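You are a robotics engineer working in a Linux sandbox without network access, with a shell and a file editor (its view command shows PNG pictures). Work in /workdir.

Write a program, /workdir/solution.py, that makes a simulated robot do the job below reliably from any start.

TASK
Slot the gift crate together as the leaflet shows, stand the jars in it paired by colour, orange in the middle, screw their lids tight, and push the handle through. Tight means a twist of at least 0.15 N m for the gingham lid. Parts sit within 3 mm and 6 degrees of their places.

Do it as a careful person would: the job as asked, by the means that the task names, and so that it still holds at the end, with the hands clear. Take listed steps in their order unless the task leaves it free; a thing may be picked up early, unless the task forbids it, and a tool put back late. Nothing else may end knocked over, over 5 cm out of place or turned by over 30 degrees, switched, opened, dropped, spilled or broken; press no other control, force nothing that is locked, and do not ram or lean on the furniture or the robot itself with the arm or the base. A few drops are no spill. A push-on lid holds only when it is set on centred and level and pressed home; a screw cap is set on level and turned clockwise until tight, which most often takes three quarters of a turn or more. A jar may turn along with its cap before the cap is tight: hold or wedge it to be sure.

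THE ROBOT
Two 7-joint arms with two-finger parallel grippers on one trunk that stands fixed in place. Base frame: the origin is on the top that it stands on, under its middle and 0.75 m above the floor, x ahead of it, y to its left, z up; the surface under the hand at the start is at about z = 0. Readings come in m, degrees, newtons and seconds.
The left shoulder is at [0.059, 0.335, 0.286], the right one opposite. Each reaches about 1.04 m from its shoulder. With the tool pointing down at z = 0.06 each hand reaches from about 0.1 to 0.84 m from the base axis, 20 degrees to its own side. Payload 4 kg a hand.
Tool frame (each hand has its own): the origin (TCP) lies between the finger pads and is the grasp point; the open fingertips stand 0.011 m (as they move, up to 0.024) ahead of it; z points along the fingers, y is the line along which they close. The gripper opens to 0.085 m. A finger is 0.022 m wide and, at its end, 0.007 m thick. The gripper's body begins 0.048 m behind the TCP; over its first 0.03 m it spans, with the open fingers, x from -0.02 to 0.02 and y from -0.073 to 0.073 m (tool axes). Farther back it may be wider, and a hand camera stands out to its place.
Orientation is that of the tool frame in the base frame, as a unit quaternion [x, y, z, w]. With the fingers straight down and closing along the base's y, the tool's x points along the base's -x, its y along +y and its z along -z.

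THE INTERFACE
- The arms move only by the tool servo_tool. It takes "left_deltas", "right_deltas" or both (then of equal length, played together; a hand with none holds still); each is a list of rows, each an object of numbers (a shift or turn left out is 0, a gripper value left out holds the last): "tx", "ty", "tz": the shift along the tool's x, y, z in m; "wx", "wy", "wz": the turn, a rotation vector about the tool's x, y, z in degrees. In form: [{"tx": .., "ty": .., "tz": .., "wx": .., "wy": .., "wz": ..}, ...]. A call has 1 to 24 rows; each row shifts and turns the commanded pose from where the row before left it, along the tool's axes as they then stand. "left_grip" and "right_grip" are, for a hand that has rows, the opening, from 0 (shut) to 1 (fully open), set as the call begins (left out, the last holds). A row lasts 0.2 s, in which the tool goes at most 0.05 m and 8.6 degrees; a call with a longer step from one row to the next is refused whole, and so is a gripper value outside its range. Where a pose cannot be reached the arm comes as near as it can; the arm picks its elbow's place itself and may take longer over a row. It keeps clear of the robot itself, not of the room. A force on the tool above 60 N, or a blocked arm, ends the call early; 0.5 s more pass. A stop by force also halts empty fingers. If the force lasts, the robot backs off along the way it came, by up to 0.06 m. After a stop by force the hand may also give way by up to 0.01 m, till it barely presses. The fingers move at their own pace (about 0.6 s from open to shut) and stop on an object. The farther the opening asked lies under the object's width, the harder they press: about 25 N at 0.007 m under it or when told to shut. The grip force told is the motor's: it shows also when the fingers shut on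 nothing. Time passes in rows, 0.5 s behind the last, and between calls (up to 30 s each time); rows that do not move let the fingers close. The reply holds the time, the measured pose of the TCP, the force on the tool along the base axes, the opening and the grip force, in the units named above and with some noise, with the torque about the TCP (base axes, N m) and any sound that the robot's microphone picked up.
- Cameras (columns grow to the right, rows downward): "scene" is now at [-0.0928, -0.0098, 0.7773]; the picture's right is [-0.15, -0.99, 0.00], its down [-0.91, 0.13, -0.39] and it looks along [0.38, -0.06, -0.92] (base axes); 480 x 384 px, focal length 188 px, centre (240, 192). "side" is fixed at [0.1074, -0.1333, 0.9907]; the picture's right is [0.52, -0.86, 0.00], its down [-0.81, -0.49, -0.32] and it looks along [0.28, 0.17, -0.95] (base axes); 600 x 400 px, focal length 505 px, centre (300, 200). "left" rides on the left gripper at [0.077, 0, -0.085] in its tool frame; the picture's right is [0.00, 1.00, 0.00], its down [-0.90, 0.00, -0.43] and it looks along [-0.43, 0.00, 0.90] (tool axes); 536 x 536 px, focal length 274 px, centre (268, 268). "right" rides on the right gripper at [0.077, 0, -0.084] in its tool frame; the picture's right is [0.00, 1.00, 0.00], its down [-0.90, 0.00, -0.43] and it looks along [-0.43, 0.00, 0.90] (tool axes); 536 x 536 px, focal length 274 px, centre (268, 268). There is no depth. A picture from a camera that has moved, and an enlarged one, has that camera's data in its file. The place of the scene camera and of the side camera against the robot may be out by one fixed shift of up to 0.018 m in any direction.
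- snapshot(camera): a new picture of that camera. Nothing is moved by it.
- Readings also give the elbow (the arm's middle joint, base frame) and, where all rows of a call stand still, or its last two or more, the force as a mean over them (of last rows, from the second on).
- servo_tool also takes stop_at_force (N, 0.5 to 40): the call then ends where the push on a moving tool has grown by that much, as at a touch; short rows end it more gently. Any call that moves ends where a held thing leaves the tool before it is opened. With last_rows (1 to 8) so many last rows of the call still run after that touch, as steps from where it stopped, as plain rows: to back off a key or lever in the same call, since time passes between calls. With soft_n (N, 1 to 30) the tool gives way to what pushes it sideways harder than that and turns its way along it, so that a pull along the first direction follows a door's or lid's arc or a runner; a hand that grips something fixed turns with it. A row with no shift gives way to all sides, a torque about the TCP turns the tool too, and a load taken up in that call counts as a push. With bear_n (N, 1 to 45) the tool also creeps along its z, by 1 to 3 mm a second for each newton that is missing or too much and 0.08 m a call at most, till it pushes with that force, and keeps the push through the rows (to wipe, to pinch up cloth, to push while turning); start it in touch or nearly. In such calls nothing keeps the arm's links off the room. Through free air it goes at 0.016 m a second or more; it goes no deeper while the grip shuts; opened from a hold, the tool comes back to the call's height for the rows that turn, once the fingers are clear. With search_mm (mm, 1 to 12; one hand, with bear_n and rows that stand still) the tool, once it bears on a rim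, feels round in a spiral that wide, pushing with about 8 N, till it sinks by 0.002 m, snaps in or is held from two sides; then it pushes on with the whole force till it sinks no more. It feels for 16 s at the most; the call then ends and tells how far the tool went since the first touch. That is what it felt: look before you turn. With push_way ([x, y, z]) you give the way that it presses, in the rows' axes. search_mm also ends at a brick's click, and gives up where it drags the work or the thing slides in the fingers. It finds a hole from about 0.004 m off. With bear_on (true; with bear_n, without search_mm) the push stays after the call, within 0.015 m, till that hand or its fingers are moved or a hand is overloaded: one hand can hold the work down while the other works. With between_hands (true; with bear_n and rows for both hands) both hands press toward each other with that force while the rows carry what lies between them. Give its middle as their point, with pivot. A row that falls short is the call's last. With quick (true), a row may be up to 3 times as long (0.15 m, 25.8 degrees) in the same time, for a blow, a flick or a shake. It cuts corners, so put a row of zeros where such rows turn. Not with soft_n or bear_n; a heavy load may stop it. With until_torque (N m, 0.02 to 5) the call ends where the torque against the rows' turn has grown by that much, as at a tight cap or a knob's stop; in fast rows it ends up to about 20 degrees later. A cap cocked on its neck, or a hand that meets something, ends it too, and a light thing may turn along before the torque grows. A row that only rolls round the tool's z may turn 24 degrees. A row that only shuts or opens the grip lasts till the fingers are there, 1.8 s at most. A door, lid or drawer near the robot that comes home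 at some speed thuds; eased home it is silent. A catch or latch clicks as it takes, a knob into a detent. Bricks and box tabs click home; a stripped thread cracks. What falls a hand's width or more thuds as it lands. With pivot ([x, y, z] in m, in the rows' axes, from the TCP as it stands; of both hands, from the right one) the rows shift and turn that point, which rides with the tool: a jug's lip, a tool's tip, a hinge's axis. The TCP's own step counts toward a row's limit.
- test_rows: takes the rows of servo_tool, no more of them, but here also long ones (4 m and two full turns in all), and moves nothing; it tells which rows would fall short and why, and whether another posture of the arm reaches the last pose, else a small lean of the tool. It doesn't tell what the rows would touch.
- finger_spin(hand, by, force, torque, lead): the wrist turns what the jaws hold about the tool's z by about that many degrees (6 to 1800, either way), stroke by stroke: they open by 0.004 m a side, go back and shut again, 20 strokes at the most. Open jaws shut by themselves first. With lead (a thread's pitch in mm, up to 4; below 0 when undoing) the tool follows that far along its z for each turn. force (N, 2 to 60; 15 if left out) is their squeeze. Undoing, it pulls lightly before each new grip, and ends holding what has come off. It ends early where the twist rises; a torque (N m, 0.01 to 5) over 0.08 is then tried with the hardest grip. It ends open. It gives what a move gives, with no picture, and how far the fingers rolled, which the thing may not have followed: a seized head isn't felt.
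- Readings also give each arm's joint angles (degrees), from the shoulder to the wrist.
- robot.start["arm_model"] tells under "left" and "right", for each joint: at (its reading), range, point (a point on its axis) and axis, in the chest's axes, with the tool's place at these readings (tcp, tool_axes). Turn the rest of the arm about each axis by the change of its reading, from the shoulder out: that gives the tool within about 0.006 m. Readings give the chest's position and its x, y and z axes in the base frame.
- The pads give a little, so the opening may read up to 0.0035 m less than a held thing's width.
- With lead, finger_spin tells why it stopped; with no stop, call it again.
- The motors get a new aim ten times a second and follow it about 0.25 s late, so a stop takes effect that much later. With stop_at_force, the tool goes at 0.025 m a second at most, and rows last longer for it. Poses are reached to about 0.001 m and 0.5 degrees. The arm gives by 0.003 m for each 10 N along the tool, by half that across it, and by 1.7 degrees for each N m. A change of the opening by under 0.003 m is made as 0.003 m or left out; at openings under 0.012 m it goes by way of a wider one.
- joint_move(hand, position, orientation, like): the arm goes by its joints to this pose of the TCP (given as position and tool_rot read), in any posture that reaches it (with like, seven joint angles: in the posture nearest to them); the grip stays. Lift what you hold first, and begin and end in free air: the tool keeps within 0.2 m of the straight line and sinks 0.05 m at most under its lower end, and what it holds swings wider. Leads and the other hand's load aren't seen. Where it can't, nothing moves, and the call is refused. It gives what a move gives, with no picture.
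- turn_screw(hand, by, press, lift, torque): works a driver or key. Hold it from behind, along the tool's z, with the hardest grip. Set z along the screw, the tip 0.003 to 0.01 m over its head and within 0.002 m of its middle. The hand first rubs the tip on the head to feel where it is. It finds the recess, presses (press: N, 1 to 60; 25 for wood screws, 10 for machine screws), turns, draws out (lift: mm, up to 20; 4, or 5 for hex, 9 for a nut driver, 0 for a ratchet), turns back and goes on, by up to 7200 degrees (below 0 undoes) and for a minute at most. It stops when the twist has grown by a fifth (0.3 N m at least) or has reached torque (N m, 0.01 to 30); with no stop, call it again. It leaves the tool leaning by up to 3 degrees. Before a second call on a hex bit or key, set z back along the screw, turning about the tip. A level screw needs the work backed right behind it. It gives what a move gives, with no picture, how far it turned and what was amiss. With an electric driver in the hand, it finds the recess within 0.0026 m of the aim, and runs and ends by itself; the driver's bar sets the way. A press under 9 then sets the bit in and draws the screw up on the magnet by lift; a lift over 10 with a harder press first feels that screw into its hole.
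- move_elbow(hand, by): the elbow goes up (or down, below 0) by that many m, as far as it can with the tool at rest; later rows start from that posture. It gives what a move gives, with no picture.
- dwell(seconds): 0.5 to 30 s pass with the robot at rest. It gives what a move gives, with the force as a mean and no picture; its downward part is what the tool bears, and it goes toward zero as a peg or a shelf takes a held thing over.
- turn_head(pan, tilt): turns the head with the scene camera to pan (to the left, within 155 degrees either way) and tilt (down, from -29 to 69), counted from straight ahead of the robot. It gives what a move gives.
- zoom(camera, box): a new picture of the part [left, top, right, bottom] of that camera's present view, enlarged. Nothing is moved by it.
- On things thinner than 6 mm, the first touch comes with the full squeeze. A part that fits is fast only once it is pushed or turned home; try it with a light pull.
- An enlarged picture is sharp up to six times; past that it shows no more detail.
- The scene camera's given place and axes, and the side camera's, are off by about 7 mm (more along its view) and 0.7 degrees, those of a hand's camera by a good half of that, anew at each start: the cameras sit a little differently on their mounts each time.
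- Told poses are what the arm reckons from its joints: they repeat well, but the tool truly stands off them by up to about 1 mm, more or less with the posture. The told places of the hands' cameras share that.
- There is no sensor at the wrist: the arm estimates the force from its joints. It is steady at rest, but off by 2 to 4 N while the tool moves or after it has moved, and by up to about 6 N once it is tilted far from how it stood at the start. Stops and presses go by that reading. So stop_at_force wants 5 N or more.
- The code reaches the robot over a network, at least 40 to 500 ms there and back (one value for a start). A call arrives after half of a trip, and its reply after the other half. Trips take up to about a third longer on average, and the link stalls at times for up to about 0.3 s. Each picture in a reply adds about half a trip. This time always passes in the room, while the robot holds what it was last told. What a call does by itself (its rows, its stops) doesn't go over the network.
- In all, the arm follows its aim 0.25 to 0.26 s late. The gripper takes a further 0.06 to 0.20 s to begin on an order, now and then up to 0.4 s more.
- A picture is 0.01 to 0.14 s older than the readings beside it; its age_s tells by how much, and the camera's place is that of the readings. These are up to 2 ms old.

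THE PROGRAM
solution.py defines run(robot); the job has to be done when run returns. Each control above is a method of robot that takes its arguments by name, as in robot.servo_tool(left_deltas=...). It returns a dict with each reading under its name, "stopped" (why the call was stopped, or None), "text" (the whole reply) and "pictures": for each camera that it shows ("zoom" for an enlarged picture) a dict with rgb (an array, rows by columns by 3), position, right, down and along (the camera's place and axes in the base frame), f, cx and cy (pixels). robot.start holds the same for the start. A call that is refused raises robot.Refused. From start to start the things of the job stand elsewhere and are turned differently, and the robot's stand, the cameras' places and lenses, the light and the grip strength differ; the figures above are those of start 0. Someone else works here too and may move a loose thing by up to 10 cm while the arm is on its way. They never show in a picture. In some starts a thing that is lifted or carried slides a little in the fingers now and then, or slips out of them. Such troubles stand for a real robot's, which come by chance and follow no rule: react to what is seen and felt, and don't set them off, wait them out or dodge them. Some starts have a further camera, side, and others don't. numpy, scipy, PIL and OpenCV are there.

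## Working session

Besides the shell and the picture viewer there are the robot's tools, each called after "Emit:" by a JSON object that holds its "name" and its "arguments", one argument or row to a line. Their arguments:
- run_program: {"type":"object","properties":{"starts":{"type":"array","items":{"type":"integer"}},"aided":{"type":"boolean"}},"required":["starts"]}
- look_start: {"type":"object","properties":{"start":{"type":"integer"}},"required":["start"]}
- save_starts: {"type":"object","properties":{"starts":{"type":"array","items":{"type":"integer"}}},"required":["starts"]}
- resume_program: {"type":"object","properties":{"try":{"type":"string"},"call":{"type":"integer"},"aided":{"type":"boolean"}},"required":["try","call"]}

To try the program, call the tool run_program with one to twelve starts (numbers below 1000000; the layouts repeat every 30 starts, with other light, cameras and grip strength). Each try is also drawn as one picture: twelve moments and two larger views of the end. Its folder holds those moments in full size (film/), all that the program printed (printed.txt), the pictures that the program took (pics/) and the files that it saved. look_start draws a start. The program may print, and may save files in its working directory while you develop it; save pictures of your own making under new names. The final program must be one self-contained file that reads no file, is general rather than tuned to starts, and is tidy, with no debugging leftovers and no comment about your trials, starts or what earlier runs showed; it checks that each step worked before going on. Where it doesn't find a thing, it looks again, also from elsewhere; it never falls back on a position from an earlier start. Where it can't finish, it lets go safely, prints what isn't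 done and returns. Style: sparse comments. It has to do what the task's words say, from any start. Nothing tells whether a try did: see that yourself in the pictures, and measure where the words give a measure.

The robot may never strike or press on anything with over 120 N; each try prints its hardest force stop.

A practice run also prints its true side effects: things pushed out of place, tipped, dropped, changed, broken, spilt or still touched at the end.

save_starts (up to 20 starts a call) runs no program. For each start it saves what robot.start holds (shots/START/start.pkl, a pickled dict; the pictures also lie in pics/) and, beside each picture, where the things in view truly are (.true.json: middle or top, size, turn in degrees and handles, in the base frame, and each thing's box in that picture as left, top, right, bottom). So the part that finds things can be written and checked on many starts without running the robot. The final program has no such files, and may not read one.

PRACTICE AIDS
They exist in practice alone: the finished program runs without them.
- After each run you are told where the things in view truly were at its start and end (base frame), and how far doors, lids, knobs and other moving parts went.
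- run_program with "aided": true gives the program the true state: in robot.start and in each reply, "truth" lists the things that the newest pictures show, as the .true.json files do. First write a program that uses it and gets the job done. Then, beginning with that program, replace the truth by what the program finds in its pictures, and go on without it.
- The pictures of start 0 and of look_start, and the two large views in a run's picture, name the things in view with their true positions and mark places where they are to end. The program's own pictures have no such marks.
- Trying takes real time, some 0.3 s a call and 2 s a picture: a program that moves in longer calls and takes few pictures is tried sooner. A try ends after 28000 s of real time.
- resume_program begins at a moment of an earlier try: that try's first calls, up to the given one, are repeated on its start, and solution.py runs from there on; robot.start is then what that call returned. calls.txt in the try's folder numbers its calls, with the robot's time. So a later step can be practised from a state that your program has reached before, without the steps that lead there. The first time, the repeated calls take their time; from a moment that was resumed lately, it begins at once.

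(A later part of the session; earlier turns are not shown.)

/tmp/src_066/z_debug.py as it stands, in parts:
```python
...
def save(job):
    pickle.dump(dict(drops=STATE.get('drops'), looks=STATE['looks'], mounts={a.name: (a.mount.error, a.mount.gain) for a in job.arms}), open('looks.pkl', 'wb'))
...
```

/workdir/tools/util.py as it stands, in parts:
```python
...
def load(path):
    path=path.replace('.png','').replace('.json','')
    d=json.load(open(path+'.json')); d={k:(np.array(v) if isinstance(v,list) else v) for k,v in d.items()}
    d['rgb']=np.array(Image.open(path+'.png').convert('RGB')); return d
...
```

```bash
cd /workdir; sed -n 1,114p src/f_job.py
```

```text
# ---------------------------------------------------------------- the job

class Step:
    """A part's seat in the crate's frame and the way there: offsets in mm with a yaw, the first for looking."""

    def __init__(self, name, model, place, yaw=0, via=(), jam=None, under=None):
        self.name, self.model, self.via, self.jam, self.under = name, model, np.array(via, float), jam, under
        self.seat = pose(np.multiply(place, MM), rot('z', yaw))
        self.thing, self.done = None, False
        # For a lid: degrees turned clockwise in all, and back again since it got tight.
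        self.turned, self.eased = 0.0, None


def leaflet_steps():
    cells = [(x, y, jam) for y, jam in ((56, 'cherry'), (0, 'apricot'), (-56, 'grape')) for x in (28, -28)]
    jars = [Step(jam + ' jar', JAR, (x, y, 47), 0, [(0, -y / 5, 64, 0), (0, 0, 58, 0)], jam) for x, y, jam in cells]
    return [*(Step('end', END, (0, y, 73), 0, [(0, 0, 28, 0)]) for y in (-84, 84)),
            *(Step('side', SIDE, (x, 0, 40), 90, [(0, 0, 50, 0), (-x / 80, 0, 40, 0), (-x / 80, 0, 15, 0)])
              for x in (-56, 56)),
            Step('long divider', LONG, (0, 0, 36), 90, [(0, 0, 52, 35), (0, 0, 42, 22), (0, 0, 6, 20), (0, 0, 6, 0)]),
            *(Step('short divider', SHORT, (0, y, 36), 0, [(0, 0, 50, 0)]) for y in (-28, 28)),
            *jars,
            *(Step(jam + ' lid', LID, (x, y, 73.5), 0, [(0, -y / 5, 35, 0), (0, 0, 14, 0)], under=jar)
              for (x, y, jam), jar in zip(cells, jars)),
            Step('handle', HANDLE, (0, 0, 121))]


class Lowering:
    """A hand that brings the held part over its seat, looks, and sets it in."""

    def __init__(self, job, arm, step, seat):
        self.job, self.room, self.arm, self.part, self.step, self.seat = job, job.room, arm, arm.held, step, seat

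    def stance(self, x, y, z, yaw=0):
        goal = self.room.frame @ shifted(self.seat, np.array([x, y, z]) * MM, rot('z', yaw))
        return self.arm.stance_for(goal @ inverse(self.arm.in_hand))

    def above(self, rise, turn=0):
        return self.stance(*self.step.via[0] + [0, 0, rise, turn])

    def look(self, rise, turn=0, doubt=False):
        self.job.travel(self.arm, self.above(rise, turn))
        view = self.arm.look()
        doubt |= not self.job.check_grip(self.arm, view)
        self.job.find_crate(view)
        if doubt and self.part.model is not LID:
            self.job.sight(self.arm, view)
        return view

    def press(self, *path):
        """Go along a path till the part bears. Returns how many mm too high it stops."""
        self.arm.feel(*path, force=5.5 if self.part.model is LID else 8)
        trace('lowered', (self.part.place[2] - (self.room.frame @ self.seat)[2, 3]) / MM); compare('lowered', self.part)  # dbg
        return (self.part.place[2] - (self.room.frame @ self.seat)[2, 3]) / MM

    def descend(self, x, y):
        path = [self.stance(*offset + [x, y, 0, 0]) for offset in self.step.via]
        self.arm.move(path[0], path[0], step=0.01)
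        return path, self.press(*path[1:], self.stance(x, y, -2.5))

    def give_up(self, path):
        self.arm.move(*[stance for stance in path[::-1] if stance[2] > self.arm.stance[2]] or [path[0]], step=0.01)

    def set_part(self):
        """Where the part catches, look again and try beside. Returns how many mm too high it stops.

        A side that has entered its slots stays there: drawn up again, it may take the ends along."""
        for attempt, (x, y) in enumerate(((0, 0), (0, 0), (1.5, 0), (-1.5, 0), (0, 1.5), (0, -1.5))):
            self.look(30, doubt=attempt > 0 or self.part.model is not JAR)
            self.look(0)
            path, high = self.descend(x, y)
            if high < {JAR: 9, SIDE: 15}.get(self.part.model, 4):
                return high
            self.give_up(path)
        raise Trouble(f'the {self.part.model.name} catches')

    def press_home(self):
        """Push a side that was let go down near each slot. Where it sticks, grip it there and bring it in line."""
        arm, far = self.arm, np.copysign(0.045, -self.arm.grasp.G[0, 3])
        nudges = np.array([(2, 0, 0), (2, 1.8, 0), (2, -1.8, 0), (4, 0, 0), (-1.5, 0, 0)]) * MM
        arm.move(arm.backed(0.05), step=0.02)
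        for top in apply(self.room.frame @ self.seat, box((far, -far), (0,), (SIDE.height / 2,))):
            home = np.r_[top + UP * tip_reach(0), arm.stance[3], 0, 0]
            above = moved(home, UP * 0.03)
            for nudge in nudges * -np.sign(self.seat[0, 3]) @ self.room.frame[:3, :3].T:
                arm.move(above, above, opening=0, step=0.02)
                arm.feel(moved(home, -UP * 2.5 * MM), force=8)
                high = arm.tool[2, 3] - home[2]
                trace('pressed', high / MM)  # dbg
                arm.move(above, step=0.02)
                if high < 2 * MM:
                    break
                astride = moved(home, UP * (high - 0.014))
                arm.move(above, above, opening=0.022)
                arm.feel(astride)
                arm.shut()
                arm.feel(moved(astride, nudge), moved(home, nudge - UP * 0.016), force=10)
                trace('regripped', (arm.tool[2, 3] - home[2] + 0.014) / MM)  # dbg
                arm.let_go(0.016)
                arm.move(above, step=0.02)

    def find_neck(self):
        """Measure the jar from several sides: from one, the foot of its neck can pass for the top."""
        turns = [turn for turn in (-65, 65, -125, 125) if self.job.is_free(self.arm, self.above(55, turn), 0.012)]
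        views = [self.look(55, turn) for turn in (*turns[:2], 0)]
        self.look(0)
        jar = self.step.under.thing
        self.room.locate_jar(jar, views)
        compare('jar', jar)  # dbg
        self.seat[:2, 3] = jar.seat[:2, 3]

    def set_lid(self):
```

```bash
cd /workdir; sed -n 205,720p src/f_job.py
```

```text
    def screw(self):
        """Turn clockwise, near the end in short turns, till the twist is well over what counts as tight."""
        step, lag, twists = self.step, 0.0, [0.0]
        for _ in range(45):
            rolled, went = self.stroke(-7 if lag else -max(THREAD + 19 - step.turned, 7))
            lag = lag + went - rolled if went - rolled > 2.5 else 0.0
            if lag > 4 or step.turned > THREAD + 22:
                twists.append(self.twist())
            if twists[-1] > TIGHT and np.mean(twists[-2:]) > TIGHT + 0.06 or lag > 24:
                break
        else:
            raise Trouble('the lid does not get tight')
        if step.turned < THREAD - 30:
            self.turn(step.turned + 30)
            self.arm.move(self.arm.backed(5 * MM), step=0.005)
            self.arm.feel(self.arm.backed(-7 * MM), force=5.5)
            step.turned, self.lid.seat[2, 3] = 0.0, step.seat[2, 3]
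            raise Trouble('the lid was cocked on its neck')
        if max(twists) < TIGHT + 0.02:
            raise Trouble('the fingers slip before the lid is tight')
        step.eased = 0.0


class Threading:
    """A hand that holds the handle by one end and feeds it through both holes, while the other hand sights its tip."""

    def __init__(self, job, arm, seat):
        self.job, self.room, self.arm, self.handle, self.seat = job, job.room, arm, arm.held, seat
        self.tip = np.array([0, 0, -np.sign(arm.grasp.G[2, 3]) * HANDLE.height / 2])
        self.way = unit(seat[:3, :3] @ self.tip)
        self.near, self.far = sorted((step.thing for step in job.steps if step.model is END),
                                     key=lambda end: end.seat[:3, 3] @ self.way)

    def stance(self, short, rise=0.0):
        return self.arm.stance_for(self.room.frame @ shifted(self.seat, UP * rise - self.way * short)
                                   @ inverse(self.arm.in_hand))

    def depth(self, end):
        """How far the tip is past the face by which it enters an end."""
        return (apply(self.handle.T, self.tip) - end.place) @ self.room.frame[:3, :3] @ self.way + END.thickness / 2

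    def ahead(self, distance):
        return moved(self.arm.stance, unit(self.handle.T[:3, :3] @ self.tip) * distance)

    def hole_in(self, view, end):
        T, score = best_fit(END, end.T, [view], (3, 3, 3, 2, 0.5, 0.5), self.room.others(end), end.T[:3, :3], 0.7)
        trace('end', score, (apply(T, END.hole) - apply(end.T, END.hole)) * 1000)  # dbg
        if score < 0.45:
            raise Trouble('the crate\'s end is not to be seen')
        return apply(T, END.hole)

    def watch(self, end, turn=0):
        """Bring the free hand over an end, on the side of it that is nearer or, with a turn, on the other."""
        free = self.arm.other
        yaws = sorted(heading(self.room.frame[:3, 0]) + np.array([0, 180]),
                      key=lambda yaw: abs(wrap(yaw - free.stance[3] - turn)))
        return self.job.view_of(free, apply(end.T, END.hole), yaws, 0.19, -5, -8)

    def sight(self, end):
        """Note how the handle lies against this end's hole, as seen from both sides."""
        views = []
        for turn in (0, 180):
            view = self.watch(end, turn)
            view.move(pose(apply(end.T, END.hole) - self.hole_in(view, end)))
            views.append(view)
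        before = self.handle.T
        T, score = best_fit(HANDLE, before, views, (2, 2, 3, 1.6, 1.6, 0), self.room.others(self.handle),
                            before[:3, :3], 0.7)
        trace('tip', score, (apply(T, self.tip) - apply(before, self.tip)) * 1000); compare('handle', Thing(HANDLE, T))  # dbg
        if score < 0.4:
            raise Trouble('the handle is not to be seen')
        self.handle.T, self.arm.in_hand = T, inverse(self.arm.tool) @ T

    def aim_at(self, end):
        """Set the tip before the hole; for the far one by swinging the handle about the near one."""
        for _ in range(4):
            self.sight(end)
            tip, pivot, hole = apply(self.handle.T, self.tip), apply(self.near.T, END.hole), apply(end.T, END.hole)
            if end is self.near:
                goal, miss = self.stance(0.18), np.cross(hole - tip, self.room.frame[:3, 1])
            else:
                turn = np.cross(unit(tip - pivot), unit(hole - pivot))
                goal = self.arm.stance_for(pose(pivot, spin(turn)) @ pose(-pivot)
                                           @ frame_of(self.ahead(-3.5 * MM - self.depth(end))))
                miss = turn * 0.16
            self.arm.move(goal, goal, goal, step=0.005)
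            trace('miss', miss * 1000, self.depth(end))  # dbg
            if np.linalg.norm(miss) < 1 * MM:
                return

    def enter(self, end):
        """Push the tip through an end. If it catches, the force rises or the end gives way."""
        for _ in range(4):
            self.aim_at(end)
            before = self.hole_in(self.arm.other.look(), end)
            caught = self.arm.feel(self.ahead(12 * MM - self.depth(end)), force=6)
            view = self.arm.other.look()
            self.job.find_crate(view)
            pushed = np.linalg.norm(self.hole_in(view, end) - before)
            trace('entered', caught, pushed, self.depth(end)); compare('entered', self.handle)  # dbg
            if pushed < 3 * MM and (not caught or self.depth(end) > 9 * MM):
                return
            self.arm.move(self.ahead(-8 * MM - self.depth(end)), step=0.005)
        raise Trouble('the handle catches')

    def pass_holes(self):
        self.job.find_crate(self.watch(self.near))
        if self.depth(self.near) < 9 * MM:
            self.enter(self.near)
        if self.depth(self.far) < 9 * MM:
            self.watch(self.far)
            if self.arm.feel(self.ahead(-8 * MM - self.depth(self.far)), force=10):
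                raise Trouble('the handle sticks')
            self.enter(self.far)
        self.job.park(self.arm.other)

    def draw_out(self):
        """Take the handle out again. If it has left the fingers, it stays in the near hole."""
        free = self.arm.other
        free.attempt(free.backed(0.06))
        if self.arm.holds():
            self.arm.attempt(self.ahead(-max(self.depth(self.near) + 0.02, 0)), step=0.01)
        if not self.arm.holds() and self.room.threaded(self.handle):
            self.arm.let_go(self.arm.grasp.entry)
        self.job.park(free)


class Job:
    def __init__(self, robot):
        self.robot = robot
        self.arms = left, right = Arm(robot, 'left'), Arm(robot, 'right')
        left.other, right.other = right, left
        self.steps, self.room, self.lost, self.searches = leaflet_steps(), None, None, 0
        self.failures, self.offers = [], []

    def work(self):
        if not restore(self):  # dbg
            self.get_bearings()  # dedent
        for step in self.steps:
            if step.done: continue  # dbg
            checkpoint(self, step)  # dbg
            self.carry_out(step)
        checkpoint(self, None)  # dbg
        self.inspect()

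    # Moving about

    def clearance(self, arm, stance, opening=None, but=()):
        tool = frame_of(stance)
        moving = [(hand(arm.opening if opening is None else opening), tool)]
        moving += [(arm.held.model, tool @ arm.in_hand)] if arm.held and arm.held not in but else []
        around = self.room.others(arm.held, *but) + [(thing.model, thing.T) for thing in self.room.fixtures]
        around.append((hand(arm.other.opening), arm.other.tool))
        return min(gap(*one, *other, 0.02) for one in moving for other in around)

    def travel(self, arm, goal, opening=None):
        """Go to a stance, by way of the parking place if the arm has to be unwound."""
        self.make_way(arm, goal)
        why = None if arm.wound_up(goal) else arm.attempt(*self.route(arm, goal, opening), opening=opening)
        if arm.wound_up(arm.park if why == 'out of reach' else goal):
            arm.attempt(*self.route(arm, arm.park, opening), opening=opening)
            arm.unwind()
            why = arm.attempt(*self.route(arm, goal, opening))
        if why == 'out of reach':
            arm.raise_elbow()
            why = arm.attempt(*self.route(arm, goal, opening))
        arm.check(why)

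    def make_way(self, arm, goal):
        """Lift the other hand from its parking place if this arm's wrist is to cross over to that side."""
        if arm.side * (arm.shoulder + arm.wrist(goal))[1] < -0.15 and arm.other.parked() and arm.other.stance[2] < 0.4:
            arm.other.attempt(arm.other.aloft, arm.other.aloft)

    def route(self, arm, goal, opening):
        """The way to a stance, as high up as it takes to pass everything."""
        start, widest = arm.stance, max(arm.opening, opening or 0)

        def through(stances):
            eased = [arm.eased(stance) if min(np.abs(stance - end)[:3].max() for end in (start, goal)) > 0.02
                     else stance for stance in arm.line(stances, 0.04, 8.4)[1:-1]]
            return arm.line([*eased, goal], 0.04, 8.4)[1:]

        path = through(arm.arc(start, goal))
        if self.room:
            need = max(0.9 * min(self.clearance(arm, stance, widest) for stance in (start, goal)), 6 * MM)
            for height in np.arange(min(max(start[2], goal[2]), 0.41), 0.42, 0.025):
                if all(self.clearance(arm, stance, widest) > need for stance in path):
                    break
                up, over = (np.r_[stance[:2], height, stance[3:]] for stance in (start, goal))
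                path = through([up, up, *arm.arc(up, over), over, goal])
        return [*path, goal]

    def park(self, arm):
        if not arm.parked():
            self.travel(arm, arm.park)

    def hover(self, arm, goal, opening, way=None):
        """The nearest free stance from which the hand can go straight to the goal, as a rule along its fingers."""
        stances = [arm.backed(distance, goal) if way is None else moved(goal, way * distance)
                   for distance in np.arange(0.06, 0.2, 0.015)]
        return next((stance for stance in stances if self.clearance(arm, stance, opening) > 0.012), stances[-1])

    def lift(self, arm):
        """Raise what was just gripped: back along the fingers, unless that would drag it into something."""
        def room(way):
            return sum(min(self.clearance(arm, moved(start, way * distance)), distance / 10)
                       for distance in (0.008, 0.016, 0.028, 0.042, 0.06))

        start, way = arm.stance, -facing(*arm.stance[3:])[:, 2]
        if room(way) < 5 * MM:
            way = max([way, UP, *unit(ring(0.5, 1, 8)), *unit(ring(1.3, 1, 8))],
                      key=lambda way: room(way) + way[2] * MM)
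            trace('lift', way, room(way), room(-facing(*arm.stance[3:])[:, 2]))  # dbg
        arm.move(moved(start, way * 0.03), step=0.01)
        arm.move(self.hover(arm, start, arm.grasp.width, way))

    def skim(self, arm, goal):
        """Carry a thing toward a higher stance low over the table, as far as that way is clear."""
        start = moved(arm.stance, UP * 0.015)
        way = arm.arc(start, np.r_[goal[:2], start[2], goal[3:]])
        clear = list(takewhile(lambda stance: self.is_free(arm, stance, 0.016), way))
        trace('skim', len(clear), len(way), start[2], goal[2])  # dbg
        if len(clear) > 1 and start[2] < goal[2]:
            self.travel(arm, clear[-1])

    def is_free(self, arm, stance, margin):
        return (arm.reaches(stance) and not arm.cramped(stance)
                and (not self.room or self.clearance(arm, stance) > margin))

    def vantage(self, arm, target, yaws, distance=0.2, pitch=0, high=15):
        for lean, extra in ((0, 0), (0, 0.04), (20, 0), (0, 0.08), (-15, 0.04), (20, 0.08), (0, 0.14), (35, 0.08)):
            for yaw in yaws:
                stance = arm.aim(target, distance + extra, yaw, pitch + lean, high)
                if self.is_free(arm, stance, 0.018):
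                    return stance
        return None

    def view_of(self, arm, target, yaws, distance=0.2, pitch=0, high=15):
        stance = self.vantage(arm, target, yaws, distance, pitch, high)
        if stance is None:
            raise Trouble('no place to look from')
        self.travel(arm, stance)
        return arm.look()

    # Looking round

    def get_bearings(self):
        for arm in self.arms:
            self.travel(arm, arm.park, 0.085)
        views, base = [], self.spot_base()
        for arm in self.arms:
            self.park(arm.other)
            own = []
            for turn in (0, 35):
                for yaw, pitch, beside in ((10, 0, -0.09), (10, 0, 0.09), (90, 0, 0), (170, 15, 0.09),
                                           (170, -15, -0.09), (250, 0, 0)):
                    yaw = arm.side * (yaw - turn)
                    own.append(self.view_of(arm, base[:3, 3] + rot('z', yaw)[:, 1] * beside * arm.side, [yaw],
                                            0.28, pitch))
                found, score = calibrate(own, base)
                trace('calibrated', arm.name, score, found[:3, 3], arm.mount.error[:3, 3])  # dbg
                if score > 0.7:
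                    break
                base = self.spot_base(arm)
            else:
                raise Trouble(f'the {arm.name} camera could not be calibrated')
            base = found
            views += own + self.scan(arm, base[:3, 3], 0)
        self.room = Room(views, base)
        self.take_stock(views)

    def spot_base(self, arm=None):
        arm = arm or self.arms[0]
        for x, y, yaw in ((0.32, 0, 90), (0.32, 0, 180), (0.42, 0.1, 10), (0.3, -0.1, 140)):
            view = self.view_of(arm, np.array([x, y, MAT]), [arm.side * yaw], 0.34)
            base, score = find_base(view, (x, y), (0.25, 0.25))
            if score > 0.65:
                return base
        raise Trouble('the crate\'s base is not to be seen')

    def scan(self, arm, middle, turn):
        """Pictures of this arm's half of the table."""
        sights = ((0.19, 0.08, 200, 0), (0.16, 0.25, 180, 10), (-0.04, 0.27, 180, -5), (0.08, 0.27, 90, 10),
                  (0.02, 0.3, 20, -10))
        views = []
        for x, y, yaw, pitch in sights:
            stance = arm.eased(arm.aim(np.array([middle[0] + x, middle[1] + y * arm.side, MAT]), 0.34,
                                       (yaw + turn) * arm.side, pitch))
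            if arm.reaches(stance):
                self.travel(arm, stance, 0.085)
                views.append(arm.look())
        return views

    def lacking(self, model):
        return sum(step.model is model for step in self.steps) - sum(thing.model is model for thing in self.room.things)

    def take_stock(self, views, tumbled=()):
        """Add the things that the room lacks, also any that lie askew near the given places. Returns doubtful finds."""
        kinds, doubts = [END, SIDE, HANDLE, LONG, SHORT, JAR, LID], []
        for thorough, (rank, model) in product((False, True), enumerate(kinds)):
            missing = self.lacking(model)
            if missing and not (thorough and model in (JAR, LID)):
                # A part of a long plate can pass for a shorter one.
                shorter = [thing for thing in self.room.things
                           if thing.seat is None and thing.model in kinds[rank + 1:5]]
                found = self.room.search(model, views, missing, but=shorter, thorough=thorough)
                for place in () if thorough else tumbled:
                    found = distinct(found + self.room.rummage(model, views, place), [], 0.3, missing + 2)
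                trace('found', model.name, [(t.jam, t.place.round(3), round(t.score, 2), round(angle_between(t.T[:3, 2], UP))) for t in found]) if len(tumbled) else 0  # dbg
                sure = [thing for thing in found[:missing] if thing.score > SURE]
                doubts = [thing for thing in doubts if thing.model is not model] + found[len(sure):]
                self.room.things = [thing for thing in self.room.things
                                    if thing not in shorter or not any(map(thing.overlaps, sure))] + sure
        trace('stock', [(t.model.name, t.jam, t.place.round(3), round(t.score, 2)) for t in self.room.things if t.seat is None])  # dbg
        return doubts

    def look_about(self, place, turn, distance=0.28, slanted=False):
        """Pictures of a place from several sides."""
        arm = self.arms[int(place[1] < 0)]
        self.park(arm.other)
        target = np.r_[place[:2], MAT]
        sights = [(arm.side * (yaw + turn), 0) for yaw in (30, 120, 210)]
        sights += [(heading(target - arm.shoulder) + arm.side * (yaw + turn / 3), -20)
                   for yaw in (290, 205, 115, 30)] * slanted
        stances = [self.vantage(arm, target, [yaw], distance, pitch) for yaw, pitch in sights]
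        views = []
        for stance in (stance for stance in stances if stance is not None):
            self.travel(arm, stance, 0.085)
            views.append(arm.look())
        return views

    def recount(self, place, turn, distance=0.28):
        """Look all round a place where something fell or went missing; what lay there may have been knocked aside."""
        views = self.look_about(place, turn, distance, slanted=True)
        if len(views) < 2:
            return []
        for thing in list(self.room.things):
            if thing.seat is None and np.linalg.norm((thing.place - place)[:2]) < 0.15:
                self.room.track(thing, views)
        known = list(self.room.things)
        doubts = self.take_stock(views, [place])
        for thing in self.room.things:
            thing.tries -= thing not in known
        return doubts

    def find(self, step):
        """The loose things that suit a step. A missing one is looked for where it was lost, then everywhere."""
        def suited():
            return [thing for thing in self.room.things
                    if thing.model is step.model and thing.jam == step.jam and thing.seat is None]

        def follow_up(doubts):
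            for doubt in [doubt for doubt in doubts if doubt.model is step.model][:2]:
                if self.lacking(step.model):
                    self.recount(doubt.place, turn + 25, 0.23)

        turn, place, self.lost = (0, 45, -45, 20)[self.searches % 4], self.lost, None
        if place is not None:
            self.searches += 1
            follow_up(self.recount(place, turn))
        if not suited() or place is not None and self.lacking(step.model):
            self.searches += 1
            views = self.look_about(self.room.frame[:3, 3], turn)
            for arm in self.arms:
                self.park(arm.other)
                views += self.scan(arm, self.room.frame[:3, 3], turn)
            follow_up(self.take_stock(views, box((-0.13, 0.13), (-0.29, 0, 0.29), (0,)) + np.r_[self.room.centre, 0]))
        if not suited():
            raise Trouble(f'no {step.name} is to be found')
        return suited()

    def find_crate(self, view):
        if not self.room.track_crate([view]):
            raise Trouble('the crate is not where it was')

    # Taking

    def goals(self, step):
        if step.model is HANDLE:
            return [self.room.frame @ step.seat @ pose([0, -way * 0.007, 0], rot('z', -90 * way) @ rot('y', -90))
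                    @ pose(R=turn)
                    for way in (1, -1) for turn in (np.eye(3), rot('x', 180))]
        return [self.room.frame @ step.seat @ pose(R=turn) for turn in step.model.turns]

    def plan(self, step, thing, views=(), before=None):
        for _ in range(6):
            planner = Planner(self.room, thing, self.goals(step), views, self.failures, before)
            choice = planner.choose(self.arms) if thing.misses < 2 else None
            if choice is None:
                self.lost, misses, thing.misses = thing.place, thing.misses, 1
                if misses:
                    self.dislodge(planner)
                break
            arm, grasp = choice
            self.park(arm.other)
            goal = arm.stance_for(thing.T @ grasp.G)
            hover = self.hover(arm, goal, grasp.entry)
            self.make_way(arm, hover)
            if arm.can_follow([*self.route(arm, hover, grasp.entry), goal]):
                return arm, grasp, hover
            self.failures.append((arm, frame_of(goal)))
        raise Trouble(f'the {step.name} is out of reach')

    def dislodge(self, planner):
        """Push a thing that no grasp fits, so that it comes to lie another way."""
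        arm, tool, way = planner.pushing(self.arms) or (None,) * 3
        if arm:
            start = arm.stance_for(tool)
            trace('dislodge', arm.name, start, way)  # dbg
            self.failures.append((arm, tool))
            self.park(arm.other)
            self.travel(arm, self.hover(arm, start, 0), 0)
            if not arm.feel(start):
                arm.feel(moved(start, way * 0.035))
            trace('pushed to', arm.stance)  # dbg
            arm.move(moved(arm.stance, UP * 0.01 - way * 0.003), arm.backed(0.08), step=0.015)

    def fetch(self, step, attempt):
        """Take a part for this step, looking at it closely first."""
        thing = min(self.find(step),
                    key=lambda thing: thing.tries + (thing.score < 0.62) - 4 * self.room.over_base(thing))
        thing.tries += 1
        arm, grasp, hover = self.plan(step, thing)
        views = []
        for _ in range(7):
            if not views or views[-1].mount is not arm.mount:
                views = [self.view_of(arm, thing.place,
                                      hover[3] + np.r_[np.roll([70, -70, 110, -110, 35, -35], -attempt), 0])]
            elif len(views) > 1 and close_to(frame_of(hover), frame_of(arm.stance), 0.02, 16):
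                break
            else:
                self.travel(arm, hover, grasp.entry)
                views.append(arm.look())
            before = thing.T
            if not self.room.track(thing, views[-3:]):
                self.lost = thing.place
                raise Trouble(f'the {step.name} is not where it was')
            compare('seen', thing)  # dbg
            if not close_to(before, thing.T, 0.012, 180):
                views = views[-1:]
            self.check_neighbours(thing, views)
            arm, grasp, hover = self.plan(step, thing, views, (arm, frame_of(hover)))
        else:
            raise Trouble(f'the {step.name} was not seen well enough')
        self.travel(arm, hover, grasp.entry)
        self.grip(arm, thing, grasp)
        if not self.room.threaded(thing):
            self.lift(arm)
        return arm

    def check_neighbours(self, thing, views):
        for other in list(self.room.things):
            if other.seat is None and other is not thing and np.linalg.norm(other.place - thing.place) < 0.16:
                in_sight = views[-1].sees(apply(other.T, other.model.corners), self.room.others(other))
                if in_sight.mean() > 0.85 and len(views) == 1:
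                    self.room.track(other, views)
                    trace('lost neighbour', other.model.name, other.place) if other not in self.room.things else 0  # dbg

    def grip(self, arm, thing, grasp):
        """Come in along the fingers and shut them on the thing."""
        goal, start = arm.stance_for(thing.T @ grasp.G), arm.stance
        blocked = all(arm.feel(goal, force=force) and np.linalg.norm(arm.tool[:3, 3] - goal[:3]) > 1.5 * MM
                      for force in (7, 5.5))
        if not blocked:
            in_hand = inverse(grasp.G)
            in_hand[[0, 2], 3] = (inverse(arm.tool) @ thing.T)[[0, 2], 3]
            arm.shut()
            trace('grip', thing.model.name, arm.opening, grasp.width)  # dbg
            if grasp.width - 3.5 * MM < arm.opening < grasp.widest:
                arm.held, arm.grasp, arm.in_hand, thing.misses = thing, grasp, in_hand, 0
                return
            arm.let_go(grasp.entry)
        if self.failures and not arm.other.held:
            self.lost = thing.place
        thing.misses += not grasp.final
        self.failures.append((arm, frame_of(goal)))
        arm.move(start, step=0.015)
        raise Trouble(f'the {thing.model.name} was not gripped')

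    def check_grip(self, arm, view):
        """See how the thing sits in the fingers. Returns False if it may have slid and this camera can't tell how."""
        thing = arm.held
        compare('held before', thing)  # dbg
        if thing.model is LID and arm.grasp.width > 0.01:
            T, score = self.room.measure_held(thing, view)
        else:
            free = (3, 0.7, 2, 0.4, 5, 6 if thing.model is JAR else 0.4)
            T, score = best_fit(thing.model, thing.T, [view], free, axes=view.tool[:3, :3], enough=0.6)
        compare('held %.2f' % score, Thing(thing.model, T))  # dbg
        kept = close_to(T, thing.T, 3 * MM, 5 if thing.model is JAR else 3)
        if score > 0.45 and (thing.model is LID or not kept):
            arm.in_hand, thing.T = inverse(view.tool) @ T, T
        return score > 0.45 if thing.model is LID else kept and score > 0.3

    def side_vantage(self, arm):
        """The free stance from which the other hand sees most of the held thing's face, or None."""
        thing, free = arm.held, arm.other
        points, around = apply(thing.T, thing.model.corners), self.room.others(thing) + [(hand(arm.opening), arm.tool)]

        def merit(stance):
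            eye = apply(frame_of(stance), free.camera[:3, 3])
            square_on = abs(unit(eye - thing.place) @ arm.tool[:3, 1])
            return (1 - hidden(points, eye, around).mean()) * square_on * min(free.yaw_room(stance) / 20, 1)

        stances = [free.aim(thing.place - UP * 0.015, distance, free.side * yaw, pitch, 6)
                   for yaw in range(210, 271, 15) for distance, pitch in ((0.28, -37), (0.28, -45), (0.33, -41))]
        return next((stance for stance in sorted(stances, key=merit, reverse=True)
                     if self.is_free(free, stance, 0.019) and free.can_follow(self.route(free, stance, None))), None)

    def sight(self, arm, own):
        """Have the free hand look at the held thing from the side, and note how it has slid in the fingers."""
        thing, free, stance = arm.held, arm.other, self.side_vantage(arm)
        trace('side vantage', stance)  # dbg
        if stance is None:
            return
        with suppress(Trouble):
```

```bash
cd /workdir; ls runs/066_start191/pics | grep png | awk -F_ '$1>=815 && $1<=900' | tr '\n' ' '; echo; sed -n '815,890p' runs/066_start191/calls.txt | cut -c1-220
```

```text
815_left.png 819_left.png 828_left.png 830_left.png 832_left.png 834_left.png 837_left.png 840_left.png 846_right.png 849_left.png 851_left.png 855_left.png 857_left.png 860_left.png 866_left.png 868_left.png 874_left.png 877_right.png 879_right.png 881_right.png 883_right.png 885_right.png 887_right.png 889_right.png 892_right.png 896_right.png 
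815 1399.0 s servo_tool
816 1402.2 s servo_tool
817 1402.3 s snapshot
818 1406.7 s servo_tool
819 1410.3 s servo_tool
820 1410.3 s snapshot
821 1413.5 s servo_tool
822 1413.6 s snapshot
823 1416.8 s servo_tool
824 1416.9 s snapshot
825 1419.3 s servo_tool
826 1419.4 s snapshot
827 1423.4 s servo_tool
828 1423.4 s snapshot
829 1427.6 s servo_tool
830 1427.7 s snapshot
831 1431.7 s servo_tool
832 1431.8 s snapshot
833 1437.7 s test_rows
834 1442.3 s servo_tool
835 1442.3 s snapshot
836 1445.6 s test_rows
837 1449.2 s servo_tool
838 1449.2 s snapshot
839 1451.9 s test_rows
840 1452.8 s servo_tool
841 1456.0 s servo_tool
842 1457.8 s servo_tool
843 1459.0 s servo_tool
844 1459.7 s servo_tool
845 1462.0 s servo_tool
846 1464.6 s servo_tool
847 1464.7 s snapshot
848 1469.5 s servo_tool
849 1469.5 s snapshot
850 1472.6 s servo_tool
851 1472.7 s snapshot
852 1474.4 s servo_tool
853 1474.5 s snapshot
854 1476.5 s servo_tool
855 1479.1 s servo_tool
856 1479.1 s snapshot
857 1480.6 s servo_tool
858 1481.7 s servo_tool
859 1482.5 s servo_tool
860 1482.5 s snapshot
861 1487.3 s servo_tool
862 1487.3 s snapshot
863 1492.6 s servo_tool
864 1492.6 s snapshot
865 1497.2 s servo_tool
866 1498.6 s servo_tool
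867 1499.3 s servo_tool
868 1501.1 s servo_tool
869 1501.1 s snapshot
870 1506.4 s test_rows
871 1509.7 s servo_tool
872 1509.8 s snapshot
873 1512.0 s servo_tool
874 1513.4 s servo_tool
875 1514.2 s servo_tool
876 1516.7 s servo_tool
877 1516.8 s snapshot
878 1520.0 s servo_tool
879 1520.1 s snapshot
880 1523.3 s servo_tool
881 1523.3 s snapshot
882 1526.5 s servo_tool
883 1526.6 s snapshot
884 1528.2 s servo_tool
885 1528.2 s snapshot
886 1532.2 s servo_tool
887 1532.3 s snapshot
888 1536.5 s servo_tool
889 1536.5 s snapshot
890 1540.5 s servo_tool
```

```bash
cd /workdir; sed -n 720,1100p src/f_job.py
```

```text
        with suppress(Trouble):
            self.travel(free, stance)
            view = free.look()
            frame = self.room.fit_crate([view])
            if frame is not None:
                view.move(self.room.frame @ inverse(frame))
            play = (4, 0.7, 4, 0.6, 5, 6 if thing.model is JAR else 0.6)
            fits = [best_fit(thing.model, shifted(thing.T, -UP * slid * MM), [own, view], play,
                             self.room.others(thing), arm.tool[:3, :3], 0.6) for slid in (0, 6, 12, 18)]
            T, score = max(fits, key=lambda found: found[1])
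            compare('sighted %.2f' % score, Thing(thing.model, T))  # dbg
            if score > 0.5:
                arm.in_hand, thing.T = inverse(own.tool) @ T, T
        self.park(free)

    def meeting(self, giver, planner, second):
        """A pose of the held thing at which both hands can have it, facing each other across the middle; or None."""
        taker, first = giver.other, inverse(giver.in_hand)
        across = unit(first[:3, 2] - second.G[:3, 2]) * giver.side
        ahead = unit(np.cross(across, first[:3, 2] + second.G[:3, 2] - 0.01 * first[:3, 0]))
        turned = np.array([ahead, -across, np.cross(across, ahead)]) @ pose(-(first[:3, 3] + second.G[:3, 3]) / 2)[:3]
        lowest = 0.24 if angle_between(first[:3, 2], second.G[:3, 2]) < 135 else 0.28

        def cost(T):
            return planner.effort(giver, T @ first, 115) + planner.effort(taker, T @ second.G, 115)

        poses = [pose([0.42, 0, lowest], rot('y', roll)) @ pose(turned[:, 3], turned[:, :3])
                 for roll in range(0, 360, 15)]
        for T in sorted((T for T in poses if cost(T) < np.inf), key=cost)[:8]:
            offer, take = giver.stance_for(T @ first), taker.stance_for(T @ second.G)
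            if (giver.can_follow(self.route(giver, offer, None))
                    and taker.can_follow([*taker.arc(taker.stance, taker.backed(0.06, take)), take])):
                return T
        return None

    def hand_over(self, giver, planner):
        thing, taker, first = giver.held, giver.other, inverse(giver.in_hand)
        self.park(taker)
        if giver.wound_up(giver.park):
            self.park(giver)
        second = planner.partner(giver, giver.grasp, first, self.offers)[1]
        T = second and self.meeting(giver, planner, second)
        if T is None:
            self.put_down(giver)
            raise Trouble(f'the {thing.model.name} was set down for a new grip')
        self.offers.append(second)
        self.travel(giver, giver.stance_for(T @ first))
        trace('meeting', giver.stance, taker.stance_for(thing.T @ second.G), giver.joints)  # dbg
        views, measured = [], False
        for distance in (0.1, 0.06):
            stance = taker.backed(distance, taker.stance_for(thing.T @ second.G))
            if not views and isinstance(thing.model, Plate):
                stance = taker.aim(thing.place, 0.19, stance[3] - 25 * taker.side)
                stance = stance if self.clearance(taker, stance) > 0.015 else taker.backed(0.06, stance)
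            elif not views:
                stance = max((stance + [0, 0, 0, roll, 0, 0] for roll in (-70, 70)), key=taker.yaw_room)
            self.travel(taker, stance, second.entry)
            views.append(taker.look())
            seen = self.room.measure(thing.model, thing.T, views, [thing], 0.72)
            compare('offered %.2f' % seen.score, seen); trace('moved by', apart(seen.T, thing.T), taker.joints)  # dbg
            if seen.score > 0.5:
                giver.in_hand, thing.T, measured = inverse(giver.tool) @ seen.T, seen.T, True
                second = min((grasp for grasp in grasps(thing.model)
                              if grasp.entry == second.entry and grasp.cost == second.cost),
                             key=lambda grasp: np.dot(apart(thing.T @ grasp.G, T @ self.offers[-1].G), (1000, 1)))
        if not measured:
            self.put_down(giver)
            raise Trouble(f'the {thing.model.name} was not seen well enough to change hands')
        taker.move(taker.backed(0.055, taker.stance_for(thing.T @ second.G)))
        self.grip(taker, thing, second)
        self.offers.pop()
        giver.let_go(giver.grasp.release)
        giver.move(giver.backed(0.08), step=0.015)
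        self.park(giver)
        return taker

    def put_down(self, arm):
        """Set the held thing on a bare part of the mat: upright, else on its lowest face, else as it is."""
        thing = arm.held
        if thing is None:
            return
        self.park(arm.other)
        middle = self.room.frame[:3, 3] + [0.06, 0.22 * arm.side, MAT]
        views = [self.view_of(arm, middle, arm.side * (yaw + np.array([0, 30, -30])), 0.32) for yaw in (60, 150)]
        self.check_grip(arm, views[-1])
        k = np.argmax(np.abs(thing.T[2, :3]))
        tops = [thing.T[:3, 2]] if thing.model in (JAR, LID) else []
        tops += [thing.T[:3, k] * np.sign(thing.T[2, k]), -arm.tool[:3, 2]]
        for lift, top in product((0, 6 * MM), tops):
            goals = [shifted(T, UP * lift) for T in self.room.resting_places(thing, top, views, middle)]
            goal = Planner(self.room, thing, goals, steepest=60).placing(arm, inverse(arm.in_hand), arm.grasp.entry)[1]
            if goal is not None:
                break
        else:
            raise Trouble(f'no room to set the {thing.model.name} down')
        stance = arm.stance_for(goal @ inverse(arm.in_hand))
        self.travel(arm, moved(stance, UP * 0.03))
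        arm.feel(moved(stance, -UP * 2 * MM), force=5.5)
        arm.let_go(arm.grasp.entry)
        arm.move(self.hover(arm, arm.stance, arm.opening), step=0.02)

    # Putting in

    def carry_out(self, step):
        self.failures, self.offers = [], []
        for attempt in range(13):
            try:
                if attempt:
                    self.regroup(step, attempt)
                if step.thing is None:
                    arm = next((arm for arm in self.arms if arm.held), None) or self.fetch(step, attempt)
                    (self.thread_handle if step.model is HANDLE else self.fit_part)(arm, step)
                if step.model is LID:
                    self.tighten(step)
                elif step.model is HANDLE:
                    self.centre_handle(step)
                step.done = True
                return
            except (Trouble, self.robot.Refused) as trouble:
                print(f'{step.name}: {trouble}')
                trace('TROUBLE', trouble)  # dbg
                self.rise()
        raise Trouble(f'the {step.name} would not go in')

    def rise(self):
        """After a mishap: draw both hands up, and forget a thing that has left the fingers."""
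        for arm in self.arms:
            if arm.held and not arm.holds():
                self.lost = arm.held.place
                self.room.things.remove(arm.held)
                arm.held = None
            if arm.stance[2] < 0.25:
                if not arm.held:
                    arm.attempt(arm.stance, arm.stance, opening=max(arm.asked, arm.opening + 6 * MM * (arm.asked == 0)))
                arm.attempt(arm.backed(0.05), step=0.015)
                arm.attempt(np.r_[arm.stance[:2], max(arm.stance[2], 0.25), arm.stance[3:]], step=0.025)

    def regroup(self, step, attempt):
        """Have a free hand find the crate again from high up. Now and then set the part down and start afresh."""
        for arm in self.arms:
            if arm.held and attempt % 3 == 2:
                self.put_down(arm)
                self.lost = (self.room.frame @ step.seat)[:3, 3]
        arm = min(self.arms, key=lambda arm: (arm.held is not None, arm.parked()))
        self.park(arm.other)
        self.find_crate(self.view_of(arm, self.room.frame[:3, 3], arm.side * (np.array([40, 90, 0]) + 30 * attempt),
                                     0.36, high=5))
        if arm.other.held:
            self.park(arm)

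    def fit_part(self, arm, step):
        """Put the held thing in its seat, let go and check it."""
        thing = arm.held
        planner = Planner(self.room, thing, self.goals(step))
        if planner.goal(arm) is None:
            arm = self.hand_over(arm, planner)
        goal = planner.goal(arm)
        if goal is None:
            raise Trouble(f'no room for the hand at the {step.name}\'s seat')
        lowering = Lowering(self, arm, step, inverse(self.room.frame) @ goal)
        if step.model in (JAR, LID):
            self.skim(arm, lowering.above(30))
        high = lowering.set_lid() if step.model is LID else lowering.set_part()
        arm.let_go(arm.grasp.release)
        if step.model is SIDE and (high > 1.5 or abs(arm.grasp.G[0, 3]) > 0.025):
            lowering.press_home()
        arm.move(self.hover(arm, arm.stance, arm.opening), step=0.02, opening=arm.grasp.release)
        if not self.sits_in(arm, thing, lowering.seat):
            raise Trouble(f'the {step.name} is not in its place')
        self.adopt(step, thing)

    def adopt(self, step, thing):
        """Note that a thing is now part of the crate."""
        step.thing = thing
        if step.model is LID:
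            step.turned = -wrap(heading(step.under.thing.seat[:3, 0]), 90)
        self.room.seat(thing, thing.T if step.model in (JAR, LID) else self.room.frame @ step.seat, step.seat[2, 3])

    def sits_in(self, arm, thing, seat):
        """Measure a part that was let go: a plate from two sides, and any part from more if that leaves doubt."""
        arm.move(arm.stance)
        views = [arm.look()]
        for turn in (70, 110, None):
            self.find_crate(views[-1])
            if len(views) > 1 or not isinstance(thing.model, Plate):
                seen = self.room.measure_seated(thing, views, seat)
                compare('placed %.2f' % seen.score, seen)  # dbg
                limits = {JAR: (4 * MM, 12), LID: (5 * MM, 12)}.get(thing.model, (3 * MM, 6))
                if seen.score > 0.5 and close_to(seen.T, self.room.frame @ seat, *limits):
                    thing.T = seen.T
                    return True
            if turn:
                views.append(self.view_of(arm, thing.place,
                                          arm.stance[3] + np.array([turn, -turn, 180 - turn, turn - 180]), pitch=8))
        thing.T = self.room.measure(thing.model, thing.T, views, [thing], 0.72).T
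        return False

    # Lids

    def stroke_range(self, arm, lid, jar):
        """The widest yaws between which the open hand can sweep round a lid with the lid in view."""
        place, top = lid.place + UP * (tip_reach(LID_WIDTH) - 1 * MM), lid.place + ring(4 * MM, LID.height / 2, 4)
        around = self.room.nearby(LID, lid.T, [lid, jar], 0.1)

        def fits(yaw):
            tool = pose(place, facing(yaw))
            return (arm.reaches(np.r_[place, yaw, 0, 0], 0)
                    and not hidden(top, apply(tool, arm.camera[:3, 3]), around).any()
                    and all(gap(hand(LID_RELEASE), tool, model, T, 1 * MM) > 0.3 * MM for model, T in around))

        yaws = heading(place - arm.shoulder) + arm.side * 160 + np.arange(-150, 151, 3)
        spans = np.flatnonzero(np.diff(np.r_[0, [fits(yaw) for yaw in yaws], 0])).reshape(-1, 2)
        trace('spans', arm.name, [(yaws[a].round(), yaws[b - 1].round()) for a, b in spans])  # dbg
        if not len(spans):
            return 0.0, 0.0
        first, last = max(spans, key=lambda span: min(span[1] - span[0], 23) - abs(span.mean() - 50) / 100)
        middle, half = (yaws[first] + yaws[last - 1]) / 2, min((yaws[last - 1] - yaws[first]) / 2 - 2, 31)
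        return middle - half, middle + half

    def view_lid(self, arm, step):
        """Look at a lid on its jar, and note where both stand."""
        lid, jar, view = step.thing, step.under.thing, arm.look()
        self.find_crate(view)
        seen = self.room.measure_seated(lid, [view], step.seat)
        compare('lid on %.2f' % seen.score, seen)  # dbg
        if seen.score > 0.5 and np.linalg.norm((seen.place - (self.room.frame @ step.seat)[:3, 3])[:2]) < 4 * MM:
            step.turned -= wrap(heading(seen.T[:3, 0]) - heading(lid.T[:3, 0]))
            self.room.seat(lid, seen.T, lid.seat[2, 3])
        self.room.seat(jar, pose(lid.place, jar.T[:3, :3]), jar.seat[2, 3])
        return view

    def jar_skew(self, step, view):
        """How far a closed jar stands askew in its cell, by the thread, by the turn since it wedged, and by sight."""
        jar, reckoned = step.under.thing, [THREAD - 0.5 - step.turned, step.eased - WEDGED]
        square = pose(jar.place, self.room.frame[:3, :3])
        skew = np.median([*reckoned, self.room.jar_turn(jar, square, view, np.mean(reckoned))])
        trace('jar skew %.1f' % skew, reckoned, self.room.jar_turn(jar, square, view, np.mean(reckoned)))  # dbg
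        self.room.seat(jar, square @ pose(R=rot('z', skew)), jar.seat[2, 3])
        compare('skewed', jar)  # dbg
        return skew

    def tighten(self, step):
        """Screw a lid tight, which wedges its jar in the cell, and then turn the jar square again."""
        ranges = {arm: self.stroke_range(arm, step.thing, step.under.thing) for arm in self.arms}
        arm = max(self.arms, key=lambda arm: np.ptp(ranges[arm]) + 12 * (not arm.parked()))
        if np.ptp(ranges[arm]) < 18:
            step.thing.seat[:2, 3] = step.seat[:2, 3]
            raise Trouble('no room to turn the lid')
        self.park(arm.other)
        strokes = Strokes(self.room, arm, step, *ranges[arm])
        self.travel(arm, strokes.above(strokes.high, 0.045), LID_WIDTH + 0.009)
        for _ in range(5):
            view = self.view_lid(arm, step)
            if step.eased is None:
                strokes.take_hold(strokes.high)
                strokes.screw()
                skew = np.clip(THREAD - 1 - step.turned, -WEDGED - 5, -WEDGED + 5)
            else:
                skew = self.jar_skew(step, view)
                if abs(skew) < 3.5:
                    return
                strokes.take_hold(strokes.high if skew > 0 else strokes.low)
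            strokes.turn(-skew)
            strokes.leave()
        raise Trouble('the jar does not stand square')

    # Handle

    def thread_handle(self, arm, step):
        goals, begun = self.goals(step), self.room.threaded(arm.held)
        goal = (min(goals, key=lambda T: np.dot(apart(T, arm.held.T), (100, 1))) if begun
                else Planner(self.room, arm.held, goals).goal(arm))
        if goal is None:
            self.put_down(arm)
            raise Trouble('the handle was set down for a new grip')
        threading = Threading(self, arm, inverse(self.room.frame) @ goal)
        if not begun:
            self.travel(arm, threading.stance(0.2, 0.05))
            self.check_grip(arm, arm.look())
            self.travel(arm, threading.stance(0.188))
        try:
            threading.pass_holes()
        except Trouble:
            threading.draw_out()
            raise
        step.thing, arm.held.seat = arm.held, threading.seat
        arm.let_go(arm.grasp.entry)
        arm.move(self.hover(arm, arm.stance, arm.opening), step=0.02)

    def centre_handle(self, step):
        """Slide the handle, by the end that stands out, till it stands out alike at both ends."""
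        handle = step.thing
        arm = next((arm for arm in self.arms if not arm.parked()), self.arms[1])
        self.park(arm.other)
        for _ in range(5):
            yaw = heading(self.room.frame[:3, 0])
            view = self.view_of(arm, (self.room.frame @ step.seat)[:3, 3], [yaw, yaw + 180], 0.2, -10, 5)
            self.find_crate(view)
            ends = self.room.nearby(HANDLE, handle.T, [handle])
            T, score = best_fit(HANDLE, handle.T, [view], (1, 1, 4, 0.5, 0.5, 0), ends, handle.T[:3, :3], 0.85)
            compare('handle in %.2f' % score, Thing(HANDLE, T))  # dbg
            offset = handle.seat[1, 3] = apply(inverse(self.room.frame), T[:3, 3])[1]
            if score < 0.5 or abs(offset) > 17 * MM:
                step.thing = handle.seat = None
                raise Trouble('the handle is not seen in both holes')
            if abs(offset) < 1.2 * MM:
                return
            side = np.sign(offset) if abs(offset) > 4 * MM else arm.side
            if side != arm.side:
                self.park(arm)
                arm = arm.other
                self.find_crate(self.view_of(arm, handle.place, [yaw, yaw + 180], 0.2, -10, 5))
            start, goal = (arm.stance_for(self.room.frame @ step.seat
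                                          @ pose([0, side * 0.1025 + y, tip_reach(0.012) - 0.009], facing(90 * side)))
                           for y in (side * max(side * offset, 0), side * max(-side * offset, 0)))
            self.travel(arm, arm.backed(0.05, start), 0.026)
            if not arm.feel(start):
                arm.shut()
                arm.feel(goal, force=10)
                handle.seat[1, 3] = 0
            arm.let_go(0.026)
            arm.move(arm.backed(0.05), step=0.02)
        raise Trouble('the handle does not stay in the middle')

    # The end

    def inspect(self):
        """Look the crate over; a part that is not seen in its place counts as not done. Lids stand for their jars."""
        doubts = [step for step in self.steps if step.model is not JAR]
        for turn in (0, 45):
            views = self.look_about(self.room.frame[:3, 3], turn, slanted=turn > 0) if doubts else []
            if views and self.room.track_crate(views[:3]):
                for step in list(doubts):
                    seen = (self.room.measure_seated(step.thing, best_views(views, step.thing.place[None], 4),
                                                     step.seat) if step.model is LID
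                            else self.room.measure(step.model, step.thing.T, views, [step.thing]))
                    compare('final %.2f' % seen.score, seen)  # dbg
                    miss = seen.place - (self.room.frame @ step.seat)[:3, 3]
                    if seen.score > 0.45 and np.linalg.norm(miss[:2]) < 4.5 * MM and -6 * MM < miss[2] < 3 * MM:
                        doubts.remove(step)
        for step in doubts:
            step.done = False

    def lay_down(self, arm):
        """Lower what the hand still holds till it rests on something, and let go."""
        if arm.held and arm.feel(np.r_[arm.stance[:2], 0, arm.stance[3:]], force=5.5):
            arm.let_go(arm.grasp.entry)
            arm.move(arm.backed(0.08), step=0.02)

    def withdraw(self):
        """Put down what is held and take both hands away."""
        for arm in self.arms:
            for act in (self.put_down, self.lay_down, self.park):
                with suppress(Trouble, self.robot.Refused):
                    act(arm)


def run(robot):
    job = Job(robot)
    try:
        job.work()
    except (Trouble, robot.Refused) as trouble:
        print('Stopped:', trouble)
    job.withdraw()
    left = [step.name for step in job.steps if not step.done]
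    print('Not done: ' + ', '.join(left) if left else 'The crate is packed.')
    finish(job)  # dbg
```

```bash
cd /workdir; cat runs/066_start191/pics/837_left.json | head -40; python3 - <<'E'
from PIL import Image, ImageDraw
import glob,json
names=['828_left','830_left','832_left','834_left','837_left','840_left','846_right','849_left','851_left','855_left','857_left','860_left','866_left','868_left','874_left','877_right']
W=440
im=Image.new('RGB',(W*4,W*4))
for i,n in enumerate(names):
    p=Image.open(f'runs/066_start191/pics/{n}.png').convert('RGB').resize((W,W))
    j=json.load(open(f'runs/066_start191/pics/{n}.json'))
    ImageDraw.Draw(p).text((4,4),n+' '+str([round(x,3) for x in j.get('position',[])]),fill=(255,255,0))
    im.paste(p,((i%4)*W,(i//4)*W))
im.save('v/m.png')
E
```

```text
{"position": [0.3606, -0.1357, 0.1795], "right": [-0.9995, 0.03, -0.0155], "down": [0.0201, 0.898, 0.4395], "along": [0.0271, 0.439, -0.8981], "f": 274.2, "cx": 268.0, "cy": 268.0, "age_s": 0.129}
```

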